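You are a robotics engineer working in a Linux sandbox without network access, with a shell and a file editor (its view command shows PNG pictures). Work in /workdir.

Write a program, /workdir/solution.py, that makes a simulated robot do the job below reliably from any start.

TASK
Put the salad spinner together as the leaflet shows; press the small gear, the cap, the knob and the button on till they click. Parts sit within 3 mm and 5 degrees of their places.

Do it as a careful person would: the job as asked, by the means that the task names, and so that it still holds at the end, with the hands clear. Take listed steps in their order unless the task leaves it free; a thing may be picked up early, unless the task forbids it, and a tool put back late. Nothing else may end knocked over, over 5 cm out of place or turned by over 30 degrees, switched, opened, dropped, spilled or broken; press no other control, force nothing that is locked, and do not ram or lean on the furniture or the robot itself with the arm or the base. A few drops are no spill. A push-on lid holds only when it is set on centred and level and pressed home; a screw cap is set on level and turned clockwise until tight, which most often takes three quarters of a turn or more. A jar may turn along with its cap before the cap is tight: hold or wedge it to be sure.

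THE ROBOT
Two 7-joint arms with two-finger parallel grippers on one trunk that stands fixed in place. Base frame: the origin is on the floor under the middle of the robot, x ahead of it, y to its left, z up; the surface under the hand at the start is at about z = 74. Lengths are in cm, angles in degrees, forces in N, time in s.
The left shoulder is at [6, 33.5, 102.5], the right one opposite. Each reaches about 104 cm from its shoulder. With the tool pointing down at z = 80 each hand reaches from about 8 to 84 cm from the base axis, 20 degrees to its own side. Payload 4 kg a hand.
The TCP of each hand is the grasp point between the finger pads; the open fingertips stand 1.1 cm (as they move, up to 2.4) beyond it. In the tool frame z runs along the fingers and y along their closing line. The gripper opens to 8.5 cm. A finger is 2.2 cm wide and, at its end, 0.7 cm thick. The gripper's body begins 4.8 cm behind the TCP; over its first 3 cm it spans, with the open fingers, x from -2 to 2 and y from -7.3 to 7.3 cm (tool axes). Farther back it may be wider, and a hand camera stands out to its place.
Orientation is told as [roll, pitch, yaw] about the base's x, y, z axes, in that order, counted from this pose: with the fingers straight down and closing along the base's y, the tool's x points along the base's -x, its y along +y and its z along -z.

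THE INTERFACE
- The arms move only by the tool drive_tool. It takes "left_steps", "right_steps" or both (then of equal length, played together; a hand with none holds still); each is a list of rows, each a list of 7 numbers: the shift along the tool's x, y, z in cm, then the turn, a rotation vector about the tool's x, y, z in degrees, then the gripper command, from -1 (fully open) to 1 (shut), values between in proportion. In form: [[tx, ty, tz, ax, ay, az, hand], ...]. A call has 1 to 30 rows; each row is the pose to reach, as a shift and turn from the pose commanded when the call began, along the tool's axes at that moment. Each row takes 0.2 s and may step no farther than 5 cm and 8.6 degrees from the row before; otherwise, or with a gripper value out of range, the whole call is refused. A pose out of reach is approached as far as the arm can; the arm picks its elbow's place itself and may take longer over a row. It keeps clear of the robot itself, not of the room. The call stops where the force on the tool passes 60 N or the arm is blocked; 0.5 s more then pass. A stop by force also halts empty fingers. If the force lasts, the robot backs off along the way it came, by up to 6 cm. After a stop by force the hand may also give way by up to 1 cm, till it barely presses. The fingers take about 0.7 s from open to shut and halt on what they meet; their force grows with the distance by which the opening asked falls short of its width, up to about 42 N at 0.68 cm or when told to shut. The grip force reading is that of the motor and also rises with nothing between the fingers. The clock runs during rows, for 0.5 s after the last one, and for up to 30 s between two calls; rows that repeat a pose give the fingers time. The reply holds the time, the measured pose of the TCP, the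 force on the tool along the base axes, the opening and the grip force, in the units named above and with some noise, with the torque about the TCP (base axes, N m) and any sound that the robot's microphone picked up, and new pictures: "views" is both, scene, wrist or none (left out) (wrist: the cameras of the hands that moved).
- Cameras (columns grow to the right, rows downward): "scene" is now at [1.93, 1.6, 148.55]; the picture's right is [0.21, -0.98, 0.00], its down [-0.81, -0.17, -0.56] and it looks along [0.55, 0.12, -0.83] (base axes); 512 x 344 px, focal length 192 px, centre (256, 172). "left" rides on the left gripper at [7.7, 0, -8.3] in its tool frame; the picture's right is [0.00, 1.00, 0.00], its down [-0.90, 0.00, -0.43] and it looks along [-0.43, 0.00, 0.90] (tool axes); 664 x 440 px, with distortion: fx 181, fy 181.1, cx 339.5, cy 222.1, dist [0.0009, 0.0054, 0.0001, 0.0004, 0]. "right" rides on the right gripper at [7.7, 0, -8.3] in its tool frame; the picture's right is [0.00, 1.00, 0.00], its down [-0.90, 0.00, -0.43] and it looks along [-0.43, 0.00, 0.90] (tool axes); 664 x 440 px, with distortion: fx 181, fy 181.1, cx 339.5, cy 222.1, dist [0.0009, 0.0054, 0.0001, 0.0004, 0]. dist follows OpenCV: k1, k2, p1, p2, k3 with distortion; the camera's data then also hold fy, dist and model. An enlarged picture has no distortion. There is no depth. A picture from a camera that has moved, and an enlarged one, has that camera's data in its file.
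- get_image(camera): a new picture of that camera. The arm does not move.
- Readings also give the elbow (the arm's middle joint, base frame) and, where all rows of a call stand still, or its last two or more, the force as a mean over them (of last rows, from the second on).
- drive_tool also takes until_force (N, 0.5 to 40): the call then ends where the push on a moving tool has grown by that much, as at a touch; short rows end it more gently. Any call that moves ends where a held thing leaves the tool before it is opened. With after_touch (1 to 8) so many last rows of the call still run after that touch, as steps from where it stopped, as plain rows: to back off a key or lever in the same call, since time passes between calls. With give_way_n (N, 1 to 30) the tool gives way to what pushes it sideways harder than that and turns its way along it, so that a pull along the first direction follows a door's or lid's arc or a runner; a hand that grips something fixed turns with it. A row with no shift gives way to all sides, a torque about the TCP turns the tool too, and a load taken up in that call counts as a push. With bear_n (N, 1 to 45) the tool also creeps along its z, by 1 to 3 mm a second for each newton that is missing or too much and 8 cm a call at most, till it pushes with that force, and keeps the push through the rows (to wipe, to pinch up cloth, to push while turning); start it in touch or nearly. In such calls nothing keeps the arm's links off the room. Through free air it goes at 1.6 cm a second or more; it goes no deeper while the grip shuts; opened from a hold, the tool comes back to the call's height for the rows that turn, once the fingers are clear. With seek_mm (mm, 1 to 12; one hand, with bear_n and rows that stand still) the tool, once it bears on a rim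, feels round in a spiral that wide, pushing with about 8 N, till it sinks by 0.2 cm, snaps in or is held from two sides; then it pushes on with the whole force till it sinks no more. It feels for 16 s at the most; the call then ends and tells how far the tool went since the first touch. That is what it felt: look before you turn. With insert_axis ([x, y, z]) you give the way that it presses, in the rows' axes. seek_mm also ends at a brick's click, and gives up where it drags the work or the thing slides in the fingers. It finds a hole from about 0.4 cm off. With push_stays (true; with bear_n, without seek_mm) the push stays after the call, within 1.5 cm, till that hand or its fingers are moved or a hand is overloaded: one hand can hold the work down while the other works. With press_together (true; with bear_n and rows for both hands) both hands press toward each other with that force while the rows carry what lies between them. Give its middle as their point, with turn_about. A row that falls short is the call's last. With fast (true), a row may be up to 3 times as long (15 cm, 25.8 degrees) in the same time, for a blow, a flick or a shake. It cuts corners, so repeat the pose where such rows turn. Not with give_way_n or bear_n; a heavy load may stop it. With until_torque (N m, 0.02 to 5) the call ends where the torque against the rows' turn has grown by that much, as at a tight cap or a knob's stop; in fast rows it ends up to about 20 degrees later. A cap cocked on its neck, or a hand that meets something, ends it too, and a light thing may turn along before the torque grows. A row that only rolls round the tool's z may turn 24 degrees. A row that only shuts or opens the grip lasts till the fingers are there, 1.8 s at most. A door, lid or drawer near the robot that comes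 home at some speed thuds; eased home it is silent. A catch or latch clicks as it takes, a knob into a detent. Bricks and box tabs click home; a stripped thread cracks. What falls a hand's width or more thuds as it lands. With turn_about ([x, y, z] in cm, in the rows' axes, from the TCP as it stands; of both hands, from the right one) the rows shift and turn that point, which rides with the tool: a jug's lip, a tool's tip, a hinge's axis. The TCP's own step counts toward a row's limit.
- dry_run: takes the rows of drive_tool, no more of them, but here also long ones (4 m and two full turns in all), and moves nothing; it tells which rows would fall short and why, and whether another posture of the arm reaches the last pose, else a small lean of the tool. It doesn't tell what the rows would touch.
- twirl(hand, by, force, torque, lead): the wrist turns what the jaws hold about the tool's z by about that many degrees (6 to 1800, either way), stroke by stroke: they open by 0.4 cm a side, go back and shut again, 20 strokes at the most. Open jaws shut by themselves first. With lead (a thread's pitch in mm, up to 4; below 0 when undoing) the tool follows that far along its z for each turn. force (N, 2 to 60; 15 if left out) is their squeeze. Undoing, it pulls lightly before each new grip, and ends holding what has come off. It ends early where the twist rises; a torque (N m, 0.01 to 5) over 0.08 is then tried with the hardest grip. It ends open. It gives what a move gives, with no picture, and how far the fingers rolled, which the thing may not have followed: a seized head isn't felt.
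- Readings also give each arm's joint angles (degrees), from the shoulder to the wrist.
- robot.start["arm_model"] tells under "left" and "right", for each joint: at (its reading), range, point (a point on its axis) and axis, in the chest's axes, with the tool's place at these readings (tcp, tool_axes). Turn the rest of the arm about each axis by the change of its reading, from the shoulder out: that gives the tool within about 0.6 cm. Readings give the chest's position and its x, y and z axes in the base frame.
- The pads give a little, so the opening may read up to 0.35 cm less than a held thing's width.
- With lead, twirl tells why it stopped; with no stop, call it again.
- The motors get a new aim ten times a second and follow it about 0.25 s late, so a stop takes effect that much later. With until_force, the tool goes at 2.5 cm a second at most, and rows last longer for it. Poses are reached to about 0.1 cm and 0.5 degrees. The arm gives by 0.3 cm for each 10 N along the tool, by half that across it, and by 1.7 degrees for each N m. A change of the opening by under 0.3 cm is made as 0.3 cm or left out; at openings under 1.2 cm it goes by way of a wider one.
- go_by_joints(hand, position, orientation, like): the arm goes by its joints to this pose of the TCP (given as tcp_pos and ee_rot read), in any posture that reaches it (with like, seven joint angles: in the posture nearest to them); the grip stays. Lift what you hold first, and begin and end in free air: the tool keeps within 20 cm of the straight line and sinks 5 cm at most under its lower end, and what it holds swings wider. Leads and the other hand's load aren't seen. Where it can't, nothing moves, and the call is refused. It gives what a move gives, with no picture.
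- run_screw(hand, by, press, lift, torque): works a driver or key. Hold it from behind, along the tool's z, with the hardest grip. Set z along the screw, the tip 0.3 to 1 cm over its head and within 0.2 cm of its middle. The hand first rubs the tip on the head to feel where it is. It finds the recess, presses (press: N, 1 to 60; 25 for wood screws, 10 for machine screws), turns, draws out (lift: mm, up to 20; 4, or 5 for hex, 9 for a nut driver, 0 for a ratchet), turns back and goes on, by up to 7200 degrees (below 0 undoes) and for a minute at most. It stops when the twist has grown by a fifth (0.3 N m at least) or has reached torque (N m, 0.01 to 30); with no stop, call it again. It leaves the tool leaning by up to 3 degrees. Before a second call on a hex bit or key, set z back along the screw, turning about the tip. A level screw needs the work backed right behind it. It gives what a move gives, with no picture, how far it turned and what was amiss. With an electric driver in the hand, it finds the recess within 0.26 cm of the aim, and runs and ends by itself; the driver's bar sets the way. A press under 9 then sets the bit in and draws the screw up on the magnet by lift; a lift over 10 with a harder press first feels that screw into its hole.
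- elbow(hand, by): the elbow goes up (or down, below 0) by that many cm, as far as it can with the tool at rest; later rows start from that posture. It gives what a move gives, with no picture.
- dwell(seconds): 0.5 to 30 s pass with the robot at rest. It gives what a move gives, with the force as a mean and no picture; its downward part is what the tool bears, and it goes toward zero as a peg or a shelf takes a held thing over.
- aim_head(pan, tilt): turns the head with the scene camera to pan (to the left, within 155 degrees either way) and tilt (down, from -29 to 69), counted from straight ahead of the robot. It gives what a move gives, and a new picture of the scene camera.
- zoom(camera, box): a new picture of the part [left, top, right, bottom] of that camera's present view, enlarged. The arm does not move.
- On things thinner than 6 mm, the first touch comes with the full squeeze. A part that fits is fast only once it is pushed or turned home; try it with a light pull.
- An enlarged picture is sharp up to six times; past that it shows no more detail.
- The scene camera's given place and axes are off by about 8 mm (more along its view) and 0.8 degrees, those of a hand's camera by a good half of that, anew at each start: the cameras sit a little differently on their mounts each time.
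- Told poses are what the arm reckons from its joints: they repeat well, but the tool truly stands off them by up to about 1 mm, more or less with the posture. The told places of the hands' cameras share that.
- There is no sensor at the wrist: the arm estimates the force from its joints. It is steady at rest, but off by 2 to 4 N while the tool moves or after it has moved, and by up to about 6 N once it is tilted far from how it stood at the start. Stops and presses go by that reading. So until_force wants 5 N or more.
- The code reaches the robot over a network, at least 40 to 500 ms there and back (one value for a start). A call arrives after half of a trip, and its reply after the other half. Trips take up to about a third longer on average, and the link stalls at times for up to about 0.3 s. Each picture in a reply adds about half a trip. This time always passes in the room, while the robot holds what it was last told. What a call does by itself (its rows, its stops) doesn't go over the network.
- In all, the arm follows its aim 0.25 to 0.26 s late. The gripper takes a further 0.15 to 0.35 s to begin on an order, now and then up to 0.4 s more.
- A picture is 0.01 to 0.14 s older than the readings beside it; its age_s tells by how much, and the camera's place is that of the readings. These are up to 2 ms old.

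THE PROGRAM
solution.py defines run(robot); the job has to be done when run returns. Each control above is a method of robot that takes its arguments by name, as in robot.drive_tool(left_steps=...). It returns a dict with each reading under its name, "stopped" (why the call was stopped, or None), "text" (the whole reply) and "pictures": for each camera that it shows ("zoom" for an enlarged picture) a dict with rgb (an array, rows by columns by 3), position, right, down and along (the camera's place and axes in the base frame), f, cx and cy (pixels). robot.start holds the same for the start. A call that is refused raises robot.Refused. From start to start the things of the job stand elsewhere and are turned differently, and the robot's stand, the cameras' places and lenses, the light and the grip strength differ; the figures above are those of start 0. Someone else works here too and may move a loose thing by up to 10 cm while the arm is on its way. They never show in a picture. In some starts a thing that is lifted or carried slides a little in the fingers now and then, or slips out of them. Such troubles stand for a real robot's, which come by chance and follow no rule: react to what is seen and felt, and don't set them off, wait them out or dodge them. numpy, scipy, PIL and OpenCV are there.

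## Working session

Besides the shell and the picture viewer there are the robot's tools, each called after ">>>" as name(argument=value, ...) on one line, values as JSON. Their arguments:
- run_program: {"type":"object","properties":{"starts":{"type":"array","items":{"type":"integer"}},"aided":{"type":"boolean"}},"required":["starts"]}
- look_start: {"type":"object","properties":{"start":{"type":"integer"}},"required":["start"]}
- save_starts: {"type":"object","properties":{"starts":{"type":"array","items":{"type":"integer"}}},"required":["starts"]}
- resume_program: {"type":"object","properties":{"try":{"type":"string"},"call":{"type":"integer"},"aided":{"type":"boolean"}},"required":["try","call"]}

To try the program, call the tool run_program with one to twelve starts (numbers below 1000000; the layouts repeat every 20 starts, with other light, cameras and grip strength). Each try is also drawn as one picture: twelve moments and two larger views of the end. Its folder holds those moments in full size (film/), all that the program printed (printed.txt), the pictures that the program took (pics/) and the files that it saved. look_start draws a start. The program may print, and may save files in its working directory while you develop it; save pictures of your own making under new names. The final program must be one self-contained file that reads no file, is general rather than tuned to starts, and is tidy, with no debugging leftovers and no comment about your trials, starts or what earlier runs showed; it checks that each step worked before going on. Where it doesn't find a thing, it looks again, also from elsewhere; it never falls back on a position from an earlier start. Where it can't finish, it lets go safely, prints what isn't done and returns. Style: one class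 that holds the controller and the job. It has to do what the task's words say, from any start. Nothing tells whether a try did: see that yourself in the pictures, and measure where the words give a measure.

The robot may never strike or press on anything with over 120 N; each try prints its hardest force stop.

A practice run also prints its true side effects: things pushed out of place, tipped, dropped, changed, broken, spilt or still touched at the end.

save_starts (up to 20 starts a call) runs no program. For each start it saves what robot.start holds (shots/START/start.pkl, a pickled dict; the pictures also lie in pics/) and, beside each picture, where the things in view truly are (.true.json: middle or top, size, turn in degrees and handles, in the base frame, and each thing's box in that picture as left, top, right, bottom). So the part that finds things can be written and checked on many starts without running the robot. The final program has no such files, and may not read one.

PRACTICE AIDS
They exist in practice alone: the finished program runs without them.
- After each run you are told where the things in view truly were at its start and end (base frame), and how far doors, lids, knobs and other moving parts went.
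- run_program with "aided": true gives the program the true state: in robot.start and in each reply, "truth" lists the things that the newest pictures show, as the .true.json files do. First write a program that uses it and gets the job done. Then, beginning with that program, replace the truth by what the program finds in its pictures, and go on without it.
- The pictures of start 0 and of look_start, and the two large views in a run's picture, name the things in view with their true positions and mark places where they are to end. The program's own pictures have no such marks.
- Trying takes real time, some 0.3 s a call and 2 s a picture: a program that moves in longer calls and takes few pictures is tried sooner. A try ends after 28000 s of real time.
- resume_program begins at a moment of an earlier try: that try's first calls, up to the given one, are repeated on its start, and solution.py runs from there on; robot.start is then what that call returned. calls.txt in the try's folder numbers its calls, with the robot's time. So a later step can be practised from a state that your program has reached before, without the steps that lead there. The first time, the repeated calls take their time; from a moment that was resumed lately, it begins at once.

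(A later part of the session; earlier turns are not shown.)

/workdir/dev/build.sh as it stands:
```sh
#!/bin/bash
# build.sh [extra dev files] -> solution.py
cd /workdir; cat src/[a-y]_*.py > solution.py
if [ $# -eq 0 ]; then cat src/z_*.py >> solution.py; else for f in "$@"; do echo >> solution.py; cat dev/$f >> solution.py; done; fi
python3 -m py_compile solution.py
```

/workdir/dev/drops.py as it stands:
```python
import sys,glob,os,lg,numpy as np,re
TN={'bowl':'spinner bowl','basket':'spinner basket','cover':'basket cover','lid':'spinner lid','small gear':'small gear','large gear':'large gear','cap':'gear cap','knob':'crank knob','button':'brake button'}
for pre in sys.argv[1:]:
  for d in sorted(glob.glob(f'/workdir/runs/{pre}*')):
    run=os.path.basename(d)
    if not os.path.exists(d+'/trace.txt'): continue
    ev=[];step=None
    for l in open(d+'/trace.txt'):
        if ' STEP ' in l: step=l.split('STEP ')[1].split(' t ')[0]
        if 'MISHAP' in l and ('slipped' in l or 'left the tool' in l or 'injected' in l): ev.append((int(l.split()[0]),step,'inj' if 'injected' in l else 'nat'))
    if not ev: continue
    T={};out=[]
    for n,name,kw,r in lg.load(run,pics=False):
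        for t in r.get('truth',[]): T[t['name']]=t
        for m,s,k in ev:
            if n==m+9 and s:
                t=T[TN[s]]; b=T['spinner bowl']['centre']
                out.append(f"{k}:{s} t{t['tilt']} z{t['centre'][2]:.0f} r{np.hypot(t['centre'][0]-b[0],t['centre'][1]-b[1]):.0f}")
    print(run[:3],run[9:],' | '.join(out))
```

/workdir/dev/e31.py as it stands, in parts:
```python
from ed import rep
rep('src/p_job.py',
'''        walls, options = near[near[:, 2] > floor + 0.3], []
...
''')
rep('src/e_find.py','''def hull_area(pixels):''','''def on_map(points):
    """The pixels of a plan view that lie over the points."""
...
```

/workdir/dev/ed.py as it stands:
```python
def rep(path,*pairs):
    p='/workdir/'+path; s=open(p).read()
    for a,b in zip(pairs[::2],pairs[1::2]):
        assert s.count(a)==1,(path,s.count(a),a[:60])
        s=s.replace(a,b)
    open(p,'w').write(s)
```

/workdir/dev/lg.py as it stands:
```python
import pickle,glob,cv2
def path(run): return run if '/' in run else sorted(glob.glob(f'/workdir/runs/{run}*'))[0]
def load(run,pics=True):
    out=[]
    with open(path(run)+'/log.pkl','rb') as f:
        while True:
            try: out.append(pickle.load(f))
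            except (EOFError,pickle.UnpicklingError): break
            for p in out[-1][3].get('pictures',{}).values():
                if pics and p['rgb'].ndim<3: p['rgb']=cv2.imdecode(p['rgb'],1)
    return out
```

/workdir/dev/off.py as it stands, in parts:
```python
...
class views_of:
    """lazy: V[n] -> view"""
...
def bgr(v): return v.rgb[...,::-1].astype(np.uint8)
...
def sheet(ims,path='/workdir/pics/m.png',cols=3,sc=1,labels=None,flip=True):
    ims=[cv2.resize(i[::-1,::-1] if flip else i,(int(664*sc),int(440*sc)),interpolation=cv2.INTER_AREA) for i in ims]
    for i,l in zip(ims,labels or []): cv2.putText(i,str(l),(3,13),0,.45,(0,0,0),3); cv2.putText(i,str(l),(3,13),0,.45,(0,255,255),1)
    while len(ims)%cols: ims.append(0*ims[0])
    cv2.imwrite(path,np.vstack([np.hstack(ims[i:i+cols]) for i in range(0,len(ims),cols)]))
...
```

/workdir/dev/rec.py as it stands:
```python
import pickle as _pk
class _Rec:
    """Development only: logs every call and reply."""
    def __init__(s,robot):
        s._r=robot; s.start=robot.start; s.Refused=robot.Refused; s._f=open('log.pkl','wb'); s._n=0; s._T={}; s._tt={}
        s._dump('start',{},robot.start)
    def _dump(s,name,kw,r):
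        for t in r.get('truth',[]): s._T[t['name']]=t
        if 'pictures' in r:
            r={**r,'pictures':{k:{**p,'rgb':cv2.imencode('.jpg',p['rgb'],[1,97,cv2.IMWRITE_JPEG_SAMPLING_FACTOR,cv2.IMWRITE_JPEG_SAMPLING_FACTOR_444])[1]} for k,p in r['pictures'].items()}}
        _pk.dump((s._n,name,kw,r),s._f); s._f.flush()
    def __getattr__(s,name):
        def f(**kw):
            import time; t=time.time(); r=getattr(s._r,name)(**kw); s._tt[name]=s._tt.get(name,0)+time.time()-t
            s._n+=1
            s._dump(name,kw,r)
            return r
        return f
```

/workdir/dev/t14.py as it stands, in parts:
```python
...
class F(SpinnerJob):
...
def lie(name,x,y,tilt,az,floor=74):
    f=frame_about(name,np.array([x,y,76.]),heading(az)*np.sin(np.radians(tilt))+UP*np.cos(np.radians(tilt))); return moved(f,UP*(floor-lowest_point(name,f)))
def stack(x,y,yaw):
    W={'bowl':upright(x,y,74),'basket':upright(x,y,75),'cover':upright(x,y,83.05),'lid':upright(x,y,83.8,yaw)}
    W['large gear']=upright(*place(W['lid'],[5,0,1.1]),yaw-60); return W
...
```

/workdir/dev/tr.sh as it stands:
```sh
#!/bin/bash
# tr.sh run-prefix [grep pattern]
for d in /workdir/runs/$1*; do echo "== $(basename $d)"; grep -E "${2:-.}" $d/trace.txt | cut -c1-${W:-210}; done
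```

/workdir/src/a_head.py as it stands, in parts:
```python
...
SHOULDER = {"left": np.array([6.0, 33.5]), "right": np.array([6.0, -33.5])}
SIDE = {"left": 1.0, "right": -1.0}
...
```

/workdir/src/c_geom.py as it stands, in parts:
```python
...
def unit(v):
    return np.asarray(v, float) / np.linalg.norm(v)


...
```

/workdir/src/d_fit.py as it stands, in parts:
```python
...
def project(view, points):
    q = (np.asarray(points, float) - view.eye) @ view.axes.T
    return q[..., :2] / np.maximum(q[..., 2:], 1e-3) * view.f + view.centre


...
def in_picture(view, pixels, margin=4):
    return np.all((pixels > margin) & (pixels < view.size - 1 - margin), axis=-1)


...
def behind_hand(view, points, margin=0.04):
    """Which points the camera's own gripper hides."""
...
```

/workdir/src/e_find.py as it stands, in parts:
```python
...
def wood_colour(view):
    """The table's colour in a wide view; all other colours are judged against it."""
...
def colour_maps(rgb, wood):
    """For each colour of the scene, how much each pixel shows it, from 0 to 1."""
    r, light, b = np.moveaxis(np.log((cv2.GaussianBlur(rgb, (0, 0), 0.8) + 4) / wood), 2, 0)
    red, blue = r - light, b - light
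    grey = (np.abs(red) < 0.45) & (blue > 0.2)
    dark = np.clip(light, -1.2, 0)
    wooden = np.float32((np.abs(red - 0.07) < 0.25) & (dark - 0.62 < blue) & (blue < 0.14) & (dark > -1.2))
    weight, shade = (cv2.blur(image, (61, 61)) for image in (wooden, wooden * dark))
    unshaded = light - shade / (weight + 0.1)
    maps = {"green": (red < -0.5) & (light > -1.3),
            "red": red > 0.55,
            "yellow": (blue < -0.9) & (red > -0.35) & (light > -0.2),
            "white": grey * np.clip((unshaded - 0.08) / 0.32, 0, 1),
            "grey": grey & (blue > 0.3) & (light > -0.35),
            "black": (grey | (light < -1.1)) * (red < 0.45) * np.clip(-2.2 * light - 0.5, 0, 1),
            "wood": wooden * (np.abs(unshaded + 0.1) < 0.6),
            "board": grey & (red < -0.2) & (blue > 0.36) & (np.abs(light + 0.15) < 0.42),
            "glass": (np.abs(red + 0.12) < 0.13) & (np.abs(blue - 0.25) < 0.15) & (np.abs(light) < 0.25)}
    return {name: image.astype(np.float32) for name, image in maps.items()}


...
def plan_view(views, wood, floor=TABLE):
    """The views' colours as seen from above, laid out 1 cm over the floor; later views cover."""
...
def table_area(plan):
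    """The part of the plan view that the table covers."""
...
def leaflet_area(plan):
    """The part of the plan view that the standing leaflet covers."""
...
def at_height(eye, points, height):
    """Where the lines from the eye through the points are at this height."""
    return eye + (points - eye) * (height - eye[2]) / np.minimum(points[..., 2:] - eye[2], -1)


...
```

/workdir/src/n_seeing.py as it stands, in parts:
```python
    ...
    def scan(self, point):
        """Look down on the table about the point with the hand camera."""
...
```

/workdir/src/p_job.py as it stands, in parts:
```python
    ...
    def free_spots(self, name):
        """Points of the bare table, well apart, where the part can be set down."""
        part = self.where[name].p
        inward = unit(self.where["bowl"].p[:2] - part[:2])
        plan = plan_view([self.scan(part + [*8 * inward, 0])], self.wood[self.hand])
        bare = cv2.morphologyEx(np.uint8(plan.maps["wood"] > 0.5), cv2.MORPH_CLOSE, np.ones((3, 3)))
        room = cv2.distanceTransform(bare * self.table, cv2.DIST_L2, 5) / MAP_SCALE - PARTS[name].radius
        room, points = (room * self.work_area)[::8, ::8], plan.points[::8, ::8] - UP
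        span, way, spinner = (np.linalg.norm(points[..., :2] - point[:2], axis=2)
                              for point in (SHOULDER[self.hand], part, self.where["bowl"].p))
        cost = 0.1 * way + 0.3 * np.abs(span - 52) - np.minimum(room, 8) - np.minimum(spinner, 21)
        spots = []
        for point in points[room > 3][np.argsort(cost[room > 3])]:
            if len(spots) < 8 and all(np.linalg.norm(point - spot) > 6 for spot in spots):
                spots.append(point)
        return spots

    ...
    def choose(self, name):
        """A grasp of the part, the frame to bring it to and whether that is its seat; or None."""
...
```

>>> run_program(starts=[327,330,334], aided=true)

```text
start 327: the program ran to its end; ended at 1154 s after 544 calls; force stops 0; side effects: none; picture: runs/024_start327/film.png
truly, at the start (base frame, cm): spinner bowl middle [50.8, 10.3, 79.3], turned 175.0 degrees; spinner basket middle [28.4, 25.4, 79.7], turned -109.0 degrees; basket cover middle [51.9, 38.2, 74.7], turned -85.0 degrees; spinner lid middle [50.2, -13.6, 75.9], turned -94.0 degrees; large gear middle [33.6, -24.0, 75.8], turned -14.0 degrees; small gear middle [22.2, -7.9, 75.4], turned -34.0 degrees; gear cap middle [23.7, -24.7, 75.4], turned 104.0 degrees; crank knob middle [35.6, 1.3, 75.0], turned -110.0 degrees; brake button middle [26.1, -1.7, 75.0], turned 179.0 degrees; spinner leaflet middle [72.9, 3.6, 87.3], turned -91.0 degrees; prep board middle [29.5, -16.5, 74.3], turned -90.0 degrees
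truly, at the end (base frame, cm): spinner bowl middle [50.9, 10.2, 79.3], turned 175.0 degrees; spinner basket middle [51.0, 10.2, 80.7], turned -134.0 degrees; basket cover middle [50.9, 10.1, 83.8], turned -153.0 degrees; spinner lid middle [51.0, 10.2, 85.8], turned -119.0 degrees; large gear middle [48.5, 5.8, 86.1], turned 179.0 degrees; small gear middle [51.0, 10.2, 86.0], turned 31.0 degrees; gear cap middle [48.6, 5.8, 87.6], turned 71.0 degrees; crank knob middle [45.9, 5.8, 87.5], turned 151.0 degrees; brake button middle [53.6, 15.0, 86.1], turned -65.0 degrees; checked tea towel middle [61.7, 63.5, 76.4], its own corners [[65.4, 58.4, 74.1], [49.6, 65.2, 74.1], [54.3, 56.8, 74.1], [80.3, 69.9, 74.1]], 17% lying open
Trying again: a move was stopped: stopped in row 5 (left hand): the held thing left the tool; the commanded pose is now the measured one
Trying again: a pose was out of reach
Trying again: injected drop
The salad spinner is assembled.

start 330: the program ran to its end; ended at 1903 s after 846 calls; force stops 0; side effects: none; picture: runs/024_start330/film.png
truly, at the start (base frame, cm): spinner bowl middle [58.7, 12.2, 79.3], turned -93.0 degrees; spinner basket middle [48.3, 34.6, 79.7], turned 84.0 degrees; basket cover middle [67.3, 36.6, 74.7], turned -84.0 degrees; spinner lid middle [64.5, -10.8, 75.9], turned -84.0 degrees; large gear middle [47.0, -27.4, 75.8], turned -64.0 degrees; small gear middle [36.0, -20.6, 75.1], turned 53.0 degrees; gear cap middle [40.8, -4.8, 75.4], turned 116.0 degrees; crank knob middle [38.0, -15.4, 75.5], turned 172.0 degrees; brake button middle [46.3, -2.4, 75.0], turned -8.0 degrees; prep board middle [44.9, -17.0, 74.3], turned -97.0 degrees
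truly, at the end (base frame, cm): spinner bowl middle [58.9, 12.4, 79.3], turned -94.0 degrees; spinner basket middle [59.0, 12.4, 80.7], turned 14.0 degrees; basket cover middle [58.9, 12.4, 83.8], turned -151.0 degrees; spinner lid middle [59.0, 12.3, 85.8], turned -74.0 degrees; large gear middle [60.4, 7.6, 86.1], turned -134.0 degrees; small gear middle [59.0, 12.4, 86.0], turned 30.0 degrees; gear cap middle [60.4, 7.5, 87.6], turned 105.0 degrees; crank knob middle [58.6, 5.7, 87.5], turned 99.0 degrees; brake button middle [57.5, 17.6, 86.1], turned -98.0 degrees; checked tea towel middle [76.7, 63.5, 76.4], its own corners [[80.4, 58.4, 74.1], [64.6, 65.2, 74.1], [69.3, 56.8, 74.1], [95.3, 69.9, 74.1]], 17% lying open
Trying again: a pose was out of reach
Trying again: a move was stopped: stopped in row 11 (left hand): the held thing left the tool; the commanded pose is now the measured one
Trying again: there is no way to take the small gear
Trying again: a move was stopped: stopped in row 13 (right hand): the held thing left the tool; the commanded pose is now the measured one
Trying again: injected drop
Trying again: a move was stopped: stopped in row 20 (left hand): the held thing left the tool; the commanded pose is now the measured one
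Trying again: injected drop
The salad spinner is assembled.

start 334: the program ran to its end; ended at 1549 s after 657 calls; force stops 0; side effects: none; picture: runs/024_start334/film.png
truly, at the start (base frame, cm): spinner bowl middle [48.1, 5.6, 79.3], turned -105.0 degrees; spinner basket middle [37.3, 33.8, 79.7], turned 122.0 degrees; basket cover middle [62.0, 35.0, 74.7], turned 110.0 degrees; spinner lid middle [55.2, -19.0, 75.9], turned -92.0 degrees; large gear middle [33.1, -29.6, 75.8], turned -46.0 degrees; small gear middle [40.7, -15.1, 75.7], turned 146.0 degrees; gear cap middle [31.1, -7.9, 75.1], turned -1.0 degrees; crank knob middle [37.5, -9.9, 75.7], turned -167.0 degrees; brake button middle [26.0, -15.0, 75.0], turned 82.0 degrees; prep board middle [34.5, -21.5, 74.3], turned -90.0 degrees
truly, at the end (base frame, cm): spinner bowl middle [48.2, 5.7, 79.3], turned -105.0 degrees; spinner basket middle [48.3, 5.7, 80.7], turned 43.0 degrees; basket cover middle [48.3, 5.7, 83.8], turned 59.0 degrees; spinner lid middle [48.3, 5.7, 85.8], turned 74.0 degrees; large gear middle [49.6, 10.5, 86.1], turned 13.0 degrees; small gear middle [48.3, 5.7, 86.0], turned -156.0 degrees; gear cap middle [49.6, 10.5, 87.6], turned 55.0 degrees; crank knob middle [52.2, 11.1, 87.5], turned 64.0 degrees; brake button middle [46.8, 0.4, 86.1], turned 131.0 degrees; checked tea towel middle [66.7, 58.5, 76.4], its own corners [[70.3, 53.5, 74.1], [54.6, 60.3, 74.1], [59.2, 51.8, 74.1], [85.3, 65.0, 74.1]], 17% lying open
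Trying again: the cover is no longer where it was
Trying again: a move was stopped: stopped in row 5 (left hand): the held thing left the tool; the commanded pose is now the measured one
Trying again: a pose was out of reach
Trying again: a move was stopped: stopped in row 11 (left hand): the held thing left the tool; the commanded pose is now the measured one
Trying again: injected drop
Trying again: a move was stopped: stopped in row 5 (left hand): the held thing left the tool; the commanded pose is now the measured one
The salad spinner is assembled.
```

```bash
cd /workdir; W=170 dev/tr.sh 024 'INJECT|MISHAP|stroke|NONE|^[0-9]+ . end '; cd dev; timeout 300 python3 drops.py 024
```

```text
== 024_start327
107 l MISHAP RuntimeError: a move was stopped: stopped in row 5 (left hand): the held thing left the tool; the commanded pose is now the measured one @ ['bring', 'bring',
318 l MISHAP RuntimeError: a pose was out of reach @ ['bring', 'bring', 'put_down', 'travel', 'go'] [-6.5, 23.7, -65.7, 144.9, 102.3, 45.3, -40.0]
423 r INJECT button 165.0
423 r MISHAP RuntimeError: injected drop @ ['bring', 'bring', 'put_down'] [76.0, 56.6, -7.2, 87.0, 63.6, 64.4, -49.3]
435 r plan button NONE
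436 r stroke [ 40.5  10.1  76.4  48.    0.  -90. ] [ 40.5  16.7  76.4  48.    0.  -90. ]
544 l end 1098s robot t 1153.6 {'drive_tool': 920, 'go_by_joints': 39, 'aim_head': 1, 'zoom': 74, 'dry_run': 11}
== 024_start330
184 l MISHAP RuntimeError: a pose was out of reach @ ['bring', 'bring', 'put_down', 'travel', 'go'] [-48.5, 79.1, -87.0, 145.0, 132.8, 61.1, 12.5]
217 l MISHAP RuntimeError: a move was stopped: stopped in row 11 (left hand): the held thing left the tool; the commanded pose is now the measured one @ ['bring', 'bring'
228 l plan small gear NONE
228 l MISHAP RuntimeError: there is no way to take the small gear @ ['bring', 'bring', 'free'] [-15.6, 36.4, -44.4, 85.3, 26.2, 68.7, 77.9]
280 r MISHAP RuntimeError: a move was stopped: stopped in row 13 (right hand): the held thing left the tool; the commanded pose is now the measured one @ ['bring', 'bring
534 l INJECT knob 195.0
534 l MISHAP RuntimeError: injected drop @ ['bring', 'bring', 'put_down'] [39.3, 51.0, -29.9, 125.1, 99.4, 68.5, -75.1]
546 l plan knob NONE
547 l stroke [ 52.2   5.   76.4 -48.    0.  135. ] [ 47.6   9.6  76.4 -48.    0.  135. ]
607 l MISHAP RuntimeError: a move was stopped: stopped in row 20 (left hand): the held thing left the tool; the commanded pose is now the measured one @ ['bring', 'bring'
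721 l INJECT button 115.0
721 l MISHAP RuntimeError: injected drop @ ['bring', 'bring', 'put_down'] [-60.7, 77.9, -71.5, 115.5, 62.1, 23.1, 121.3]
732 l plan button NONE
733 l stroke [ 57.8  22.6  76.4  48.    0.  180. ] [ 51.2  22.6  76.4  48.    0.  180. ]
846 l end 1835s robot t 1902.7 {'drive_tool': 1575, 'go_by_joints': 59, 'aim_head': 1, 'zoom': 114, 'dry_run': 12}
== 024_start334
102 l MISHAP RuntimeError: the cover is no longer where it was @ ['bring', 'bring', 'pick'] [-18.9, 53.0, -32.0, 79.5, 30.9, 56.0, 25.2]
126 l MISHAP RuntimeError: a move was stopped: stopped in row 5 (left hand): the held thing left the tool; the commanded pose is now the measured one @ ['bring', 'bring',
359 r MISHAP RuntimeError: a pose was out of reach @ ['bring', 'bring', 'put_down', 'travel', 'go'] [11.2, 66.9, -69.6, 145.0, 125.8, 84.9, -41.7]
420 l MISHAP RuntimeError: a move was stopped: stopped in row 11 (left hand): the held thing left the tool; the commanded pose is now the measured one @ ['bring', 'bring'
528 l INJECT button 195.0
528 l MISHAP RuntimeError: injected drop @ ['bring', 'bring', 'put_down'] [66.5, 48.7, -19.2, 120.8, 80.4, 63.5, -77.8]
604 l MISHAP RuntimeError: a move was stopped: stopped in row 5 (left hand): the held thing left the tool; the commanded pose is now the measured one @ ['bring', 'bring',
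657 l end 1473s robot t 1548.4 {'drive_tool': 1241, 'go_by_joints': 38, 'aim_head': 1, 'zoom': 115, 'dry_run': 15}
024 327 nat:cover t0 z75 r28 | inj:button t90 z75 r9
024 330 nat:small gear t100 z75 r16 | nat:small gear t180 z75 r21 | inj:knob t90 z75 r9 | nat:knob t90 z75 r27 | inj:button t90 z75 r9
024 334 nat:cover t0 z75 r35 | nat:knob t90 z75 r21 | inj:button t90 z75 r10 | nat:button t0 z75 r22
```

```bash
cd /workdir; awk '$1>=219 && $1<=245' runs/024_start330/trace.txt | grep -v "ends" | cut -c1-190; awk '$1>=233 && $1<=262' runs/023_start307/trace.txt | grep -v "ends" | cut -c1-190; cd dev; python3 - <<'E'
import lg
for run,a,b in (('024_start330',224,229),('023_start307',244,249)):
  for n,name,kw,r in lg.load(run,pics=False):
    if a<=n<=b: print(n,name,r['text'][:200] if name=='dry_run' else '',[ (t['name'],t['centre'],t['tilt'],t['yaw']) for t in r.get('truth',[]) if 'small' in t['name'] or 'bowl' in t['name']][:2] if n==a else '')
E
```

```text
221 l STEP small gear t 475.0
226 l search_pose small gear [44.6  20.49 75.3 ] t100.6 y-43 sup 0.80 79/96 st0.01 err [-0.02  0.07  0.  ] T100 
228 l plan small gear NONE
228 l MISHAP RuntimeError: there is no way to take the small gear @ ['bring', 'bring', 'free'] [-15.6, 36.4, -44.4, 85.3, 26.2, 68.7, 77.9]
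230 l STEP small gear t 501.5
235 r either_end small gear [44.66 20.56 75.27] t100.0 y-43 sup 0.79 96/119 st0.01 err [ 0.03  0.14 -0.01] T100 
238 r plan small gear stage t90 pick [ 44.  19.  77.  10.  -0. -37.] put [  42.    6.   77.    0.    0. -102.] tips [-0.3  -0.52  1.05] p90 h1.10 o1.2 3.4s 3 dry
242 r here small gear [44.63 20.56 75.3 ] t100.3 y-43 sup 0.80 63/79 st0.00 err [0.01 0.13 0.01] T100 d [ 0.02 -0.01 -0.03] w 3.29
245 r feel left 0.05 F [1.4, -0.1, 0.9] 
235 l STEP small gear t 551.6
241 l search_pose small gear [39.83  5.61 75.23] t100.5 y-15 sup 0.77 70/86 st0.01 err [ 0.09  0.   -0.06] T100 
246 l search_pose knob [32.62 -2.02 74.85] t90.6 y73 sup 0.30 45/69 st0.02 err [-0.07  0.13 -0.17] T90 
246 l search_pose knob [38.39  4.89 76.75] t98.0 y-24 sup 0.16 42/142 st0.02 err [3.47 6.02 1.51] T90 
248 l plan small gear NONE
248 l MISHAP RuntimeError: there is no way to take the small gear @ ['bring', 'bring', 'free'] [-11.3, 41.5, -58.3, 85.7, 35.7, 73.1, 69.9]
250 l STEP small gear t 600.9
256 r either_end small gear [39.73  5.52 75.3 ] t100.4 y-16 sup 0.78 109/132 st0.02 err [-0.02 -0.08  0.02] T100 
261 r search_pose knob [32.6  -2.17 75.  ] t90.0 y71 sup 0.87 137/155 st0.02 err [-0.09 -0.03  0.  ] T90 
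224 zoom  [('spinner bowl', [58.7, 12.2, 79.3], 0, -93.0), ('small gear', [44.0, 19.6, 75.1], 100, 130.0)]
225 drive_tool  
226 zoom  
227 drive_tool  
228 zoom  
229 drive_tool  
244 drive_tool  [('spinner bowl', [50.8, 10.3, 79.3], 0, 175.0), ('small gear', [39.5, 4.6, 75.1], 100, 10.0)]
245 drive_tool  
246 zoom  
247 drive_tool  
248 zoom  
249 drive_tool  
```

```bash
cd /workdir/dev; cat off.py; cat > t31.py <<'E'
exec(open('t14.py').read().split("if __name__")[0])
W=stack(58.7,12.2,-74); del W['large gear']; W['small gear']=lie('small gear',44.0,19.6,100.3,-123)
print(W['small gear'].p)
for hand in SIDE:
    j=F(hand,W,list(W)[:4],[(48,34),(60,38),(42,6)]); P=j.choose('small gear'); print(hand,P and (P[0][1:],P[1].p))
E
python3 t31.py; grep -n "zoom" ../runs/024_start330/calls.txt | sed -n 1,3p; ls ../runs/024_start330/pics | head -5
```

```text
# offline helpers
import glob,sys,pickle
src=''.join(open(f).read() for f in sorted(glob.glob('/workdir/src/[a-l]_*.py')))
exec(compile(src,'core','exec'))
from lg import load
class views_of:
    """lazy: V[n] -> view"""
    def __init__(s,run,mounts=None):
        s.raw={}; s.mounts=mounts or {}; last=None; T={}
        import re,lg
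        if mounts is None:
            try:
                for m in re.finditer(r'^\d+ (.) fit_large.* sup (\S+) .*mount \[(.*?)\] \[(.*?)\]',open(lg.path(run)+'/trace.txt').read(),re.M):
                    if float(m[2])>.45: s.mounts[{'l':'left','r':'right'}[m[1]]]=np.r_[np.radians(np.fromstring(m[3],sep=' ')),np.fromstring(m[4],sep=' ')]
            except FileNotFoundError: pass
        for n,name,kw,r in load(run,pics=False):
            if 'left_tcp_pos' in r: last=r
            T={**T,**{t['name']:t for t in r.get('truth',[])}}
            if name=='zoom': s.raw[n]=(kw,r,last,T)
            if name=='aim_head': s.raw[n]=({'camera':'scene'},{'pictures':{'zoom':r['pictures']['scene']}},last,T)
    def __iter__(s): return iter(s.raw)
    def __getitem__(s,n):
        kw,r,last,T=s.raw[n]; h=kw['camera']; tool=op=None
        if h!='scene': tool=tool_frame(np.array([*last[h+'_tcp_pos'],*last[h+'_ee_rot']])); op=last[h+'_gripper_width']
        p=r['pictures']['zoom']; v=make_view({**p,'rgb':cv2.imdecode(p['rgb'],1)},s.mounts.get(h,np.zeros(6)),tool,op); v.hand=h; v.truth=T
        return v
def bgr(v): return v.rgb[...,::-1].astype(np.uint8)
def overlay(cam,shape,frame,others=(),im=None,gamma=1):
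    if im is None: im=(255*(cam.rgb[...,::-1]/255)**gamma).astype(np.uint8).copy()
    _,px,n=expected_edges(cam,shape,frame,others); o,w=nearest_edges(cam,px,n,2.5)
    for (u,v),a,b in zip(px,o,w): cv2.circle(im,(int(round(u)),int(round(v))),1,(255,0,255) if abs(a)<1.2 and b>.4 else (255,255,0),-1)
    return im
def sheet(ims,path='/workdir/pics/m.png',cols=3,sc=1,labels=None,flip=True):
    ims=[cv2.resize(i[::-1,::-1] if flip else i,(int(664*sc),int(440*sc)),interpolation=cv2.INTER_AREA) for i in ims]
    for i,l in zip(ims,labels or []): cv2.putText(i,str(l),(3,13),0,.45,(0,0,0),3); cv2.putText(i,str(l),(3,13),0,.45,(0,255,255),1)
    while len(ims)%cols: ims.append(0*ims[0])
    cv2.imwrite(path,np.vstack([np.hstack(ims[i:i+cols]) for i in range(0,len(ims),cols)]))
def show(f): 
    return f"p={f.frame.p.round(3)} tilt={tilt_of(f.frame):.2f} az={azimuth(f.frame.R[:,2]):.0f} yaw={azimuth(f.frame.R[:,0]):.1f} sup={f.support:.2f} {f.confirmed:.0f}/{f.expected} strain={f.strain:.3f}"+('' if f.mount is None else f" mount {np.degrees(f.mount[:3]).round(2)} {f.mount[3:].round(3)}")
TN={'bowl':'spinner bowl','basket':'spinner basket','cover':'basket cover','lid':'spinner lid','small gear':'small gear','large gear':'large gear','cap':'gear cap','knob':'crank knob','button':'brake button'}
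def dataset():
    for run,raw,mounts in pickle.load(open('/workdir/dev/ds.pkl','rb')):
        V=views_of.__new__(views_of); V.raw=raw; V.mounts=mounts; yield run,V
[44.56265531 20.46641319 75.28028612]
left ((75, 1.9, 3.0999999999999996, np.float64(0.65)), array([47.99782955, 34.18231767, 74.19965602]))
right ((90, 2.1, 3.3, 0.8), array([41.77549802,  4.97428129, 75.14757159]))
6:6 14.2 s zoom
7:7 14.4 s zoom
8:8 14.8 s zoom
000_left.json
000_left.png
000_right.json
000_right.png
000_scene.json
```

```bash
cd /workdir/dev; cat > t32.py <<'E'
from off import *
V=views_of('024_start330'); ks=list(V); print(ks[:8],[k for k in ks if 215<k<240])
wide=V[ks[0]]; plan=plan_view([wide,V[ks[1]],V[ks[2]]],wood_colour(wide)); table=table_area(plan)&~leaflet_area(plan)
first=next(k for k in ks if V[k].hand=='left'); wood=wood_colour(V[first]); print(first,wood,wood_colour(V[228]))
v=V[228]; p=plan_view([v],wood)
bare=cv2.morphologyEx(np.uint8(p.maps['wood']>.5),cv2.MORPH_CLOSE,np.ones((3,3)))
room=cv2.distanceTransform(bare*table,cv2.DIST_L2,5)/4-1.3
im=np.dstack([bare*100,(room>3)*200,table*80]).astype(np.uint8)
im=cv2.resize(np.rot90(im).copy()[:,::-1],(664,440))
sheet([bgr(v),im],cols=2,flip=False)
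E
python3 t32.py
```

```text
[5, 6, 7, 8, 11, 14, 16, 19] [224, 226, 228, 233, 235, 237]
31 [146. 105.  59.] [166. 121.  71.]
```

View /workdir/pics/m.png

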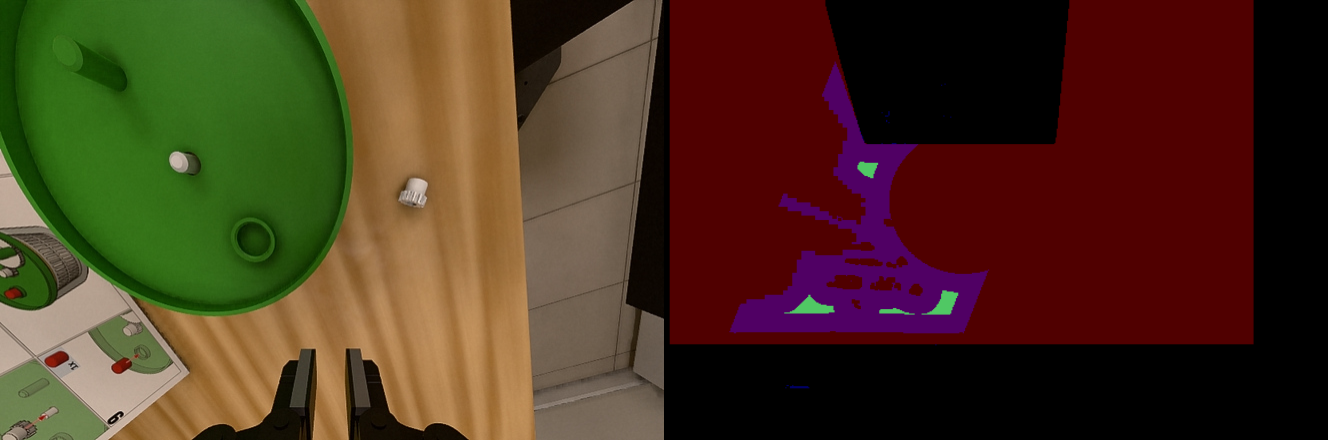

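```bash
cd /workdir/dev; cat > t33.py <<'E'
from off import *
import os
# for scan views: share of true bare table classed as wood, with variants
def var(rgb,wood,hi):
    r, light, b = np.moveaxis(np.log((cv2.GaussianBlur(rgb, (0, 0), 0.8) + 4) / wood), 2, 0)
    return r-light,b-light,light
for run in sorted(glob.glob('/workdir/runs/02[234]*'))+sorted(glob.glob('/workdir/runs/017*')):
    V=views_of(run); W={}
    out=[]
    for k in V:
        kw,r,last,T=V.raw[k]
        if kw['camera']=='scene': continue
        p=r['pictures']['zoom']
        if abs(p['position'][2]-103)>1.2 or p['f']>330: continue
        v=V[k]; W.setdefault(v.hand,wood_colour(v))
        red,blue,light=var(v.rgb,W[v.hand],0)
        grid=np.array([(x,y,74.) for x in np.arange(34,66,.5) for y in np.arange(-45,45,.5)])
        ok=in_picture(v,project(v,grid))&~behind_hand(v,grid,.5)
        for n,t in T.items():
            if 'centre' in t and 'leaflet' not in n and 'towel' not in n:
                c=np.array(t['centre']); R=18 if 'board' in n else 13 if any(x in n for x in('bowl','basket','lid')) else 5.5 if 'large' in n else 3.5
                for z in (74.,2*c[2]-74):
                    q=at_height(v.eye,grid,min(z,90)); ok&=np.linalg.norm(q[:,:2]-c[:2],axis=1)>R
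        if ok.sum()<300: continue
        u,w=project(v,grid[ok]).astype(int).T; m=colour_maps(v.rgb,W[v.hand])['wood'][w,u]
        out.append(f"{v.hand[0]}{m.mean():.2f} b{np.percentile(blue[w,u],98):.2f} r{np.percentile(red[w,u],2):.2f}")
    print(os.path.basename(run),' | '.join(out[:7]))
E
timeout 550 python3 t33.py
```

```text
022_start300 r0.99 b0.12 r-0.05 | l0.99 b0.13 r-0.04 | r1.00 b0.09 r-0.05 | r1.00 b0.09 r-0.05 | r1.00 b0.09 r-0.05 | r1.00 b0.09 r-0.05 | r1.00 b0.09 r-0.05
022_start302 r1.00 b0.11 r-0.04 | l0.95 b0.15 r-0.04 | l0.98 b0.14 r-0.04 | l0.98 b0.14 r-0.04 | l1.00 b0.12 r-0.04 | l0.99 b0.13 r-0.04 | l1.00 b0.10 r-0.04
022_start307 r0.91 b0.39 r-0.22 | l0.95 b0.17 r-0.05 | r0.84 b0.40 r-0.23 | r0.84 b0.40 r-0.23
022_start308 r0.97 b0.15 r-0.04 | l0.98 b0.14 r-0.04 | l0.99 b0.13 r-0.04 | l0.97 b0.14 r-0.04 | l0.96 b0.15 r-0.04 | l0.91 b0.18 r-0.05 | l0.83 b0.19 r-0.04
022_start309 r1.00 b0.11 r-0.05 | l1.00 b0.12 r-0.05 | r1.00 b0.08 r-0.04 | r1.00 b0.09 r-0.04 | r1.00 b0.09 r-0.04 | r1.00 b0.08 r-0.04 | r1.00 b0.09 r-0.04
022_start310 r0.99 b0.11 r-0.05 | r1.00 b0.08 r-0.03 | r1.00 b0.07 r-0.05 | l0.92 b0.17 r-0.06 | l0.96 b0.17 r-0.05 | l0.99 b0.13 r-0.05 | l0.98 b0.13 r-0.06
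023_start300 r0.99 b0.13 r-0.05 | l0.99 b0.13 r-0.04 | r1.00 b0.10 r-0.04 | r1.00 b0.11 r-0.05 | r1.00 b0.08 r-0.05 | r0.99 b0.13 r-0.05 | r1.00 b0.08 r-0.04
023_start302 r1.00 b0.11 r-0.04 | l0.95 b0.15 r-0.04 | l1.00 b0.11 r-0.04 | l1.00 b0.13 r-0.04 | l0.98 b0.14 r-0.04 | l0.99 b0.13 r-0.04 | l1.00 b0.10 r-0.04
023_start307 r0.91 b0.39 r-0.22 | l0.95 b0.18 r-0.04 | l1.00 b0.12 r-0.03 | r0.95 b0.39 r-0.20 | r0.96 b0.39 r-0.20 | r0.99 b0.11 r-0.04 | r0.97 b0.39 r-0.20
024_start327 r0.92 b0.41 r-0.21 | l0.93 b0.18 r-0.04 | l0.83 b0.50 r-0.21 | l0.95 b0.50 r-0.20 | r0.96 b0.42 r-0.20 | r1.00 b0.12 r-0.05 | r0.99 b0.13 r-0.05
024_start330 r0.99 b0.10 r-0.04 | l0.95 b0.16 r-0.05 | l0.96 b0.15 r-0.05 | l0.87 b0.17 r-0.05 | r1.00 b0.09 r-0.04 | r1.00 b0.07 r-0.03 | r1.00 b0.12 r-0.05
024_start334 r1.00 b0.11 r-0.04 | r1.00 b0.10 r-0.04 | r1.00 b0.10 r-0.04 | l1.00 b0.11 r-0.03 | l1.00 b0.10 r-0.03 | l1.00 b0.11 r-0.03 | l1.00 b0.11 r-0.03
017_start100 r1.00 b0.08 r-0.03 | l1.00 b0.09 r-0.03 | r1.00 b0.07 r-0.03 | l0.99 b0.12 r-0.04 | l1.00 b0.11 r-0.03
017_start103 l0.99 b0.12 r-0.05 | l0.99 b0.12 r-0.04 | r1.00 b0.02 r-0.04 | r1.00 b0.04 r-0.04
017_start115 r1.00 b0.09 r-0.03 | l1.00 b0.12 r-0.04 | l0.98 b0.14 r-0.04 | l0.99 b0.13 r-0.04 | l1.00 b0.12 r-0.04 | r1.00 b0.09 r-0.02
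017_start118 r1.00 b0.12 r-0.04 | r1.00 b0.10 r-0.03 | r1.00 b0.10 r-0.03 | r1.00 b0.09 r-0.03 | r0.99 b0.13 r-0.04
```

```bash
cd /workdir/dev; cat > e32.py <<'E'
from ed import rep
rep('src/p_job.py',
'''        part = self.where[name].p
        inward = unit(self.where["bowl"].p[:2] - part[:2])
        plan = plan_view([self.scan(part + [*8 * inward, 0])], self.wood[self.hand])
''','''        part, bowl = self.where[name].p, self.where["bowl"].p
        away = (part - bowl) * [1, 1, 0]
        aim = bowl + unit(away + [0, 8 * SIDE[self.hand], 0]) * max(np.linalg.norm(away) - 8, 21)
        plan = plan_view([self.scan(aim)], self.wood[self.hand])
''',
'''for point in (SHOULDER[self.hand], part, self.where["bowl"].p))''','''for point in (SHOULDER[self.hand], part, bowl))''')
rep('src/e_find.py','(blue < 0.14) & (dark','(blue < 0.2) & (dark')
E
python3 e32.py; ./build.sh rec.py dbg.py
```

```text
(no output)
```

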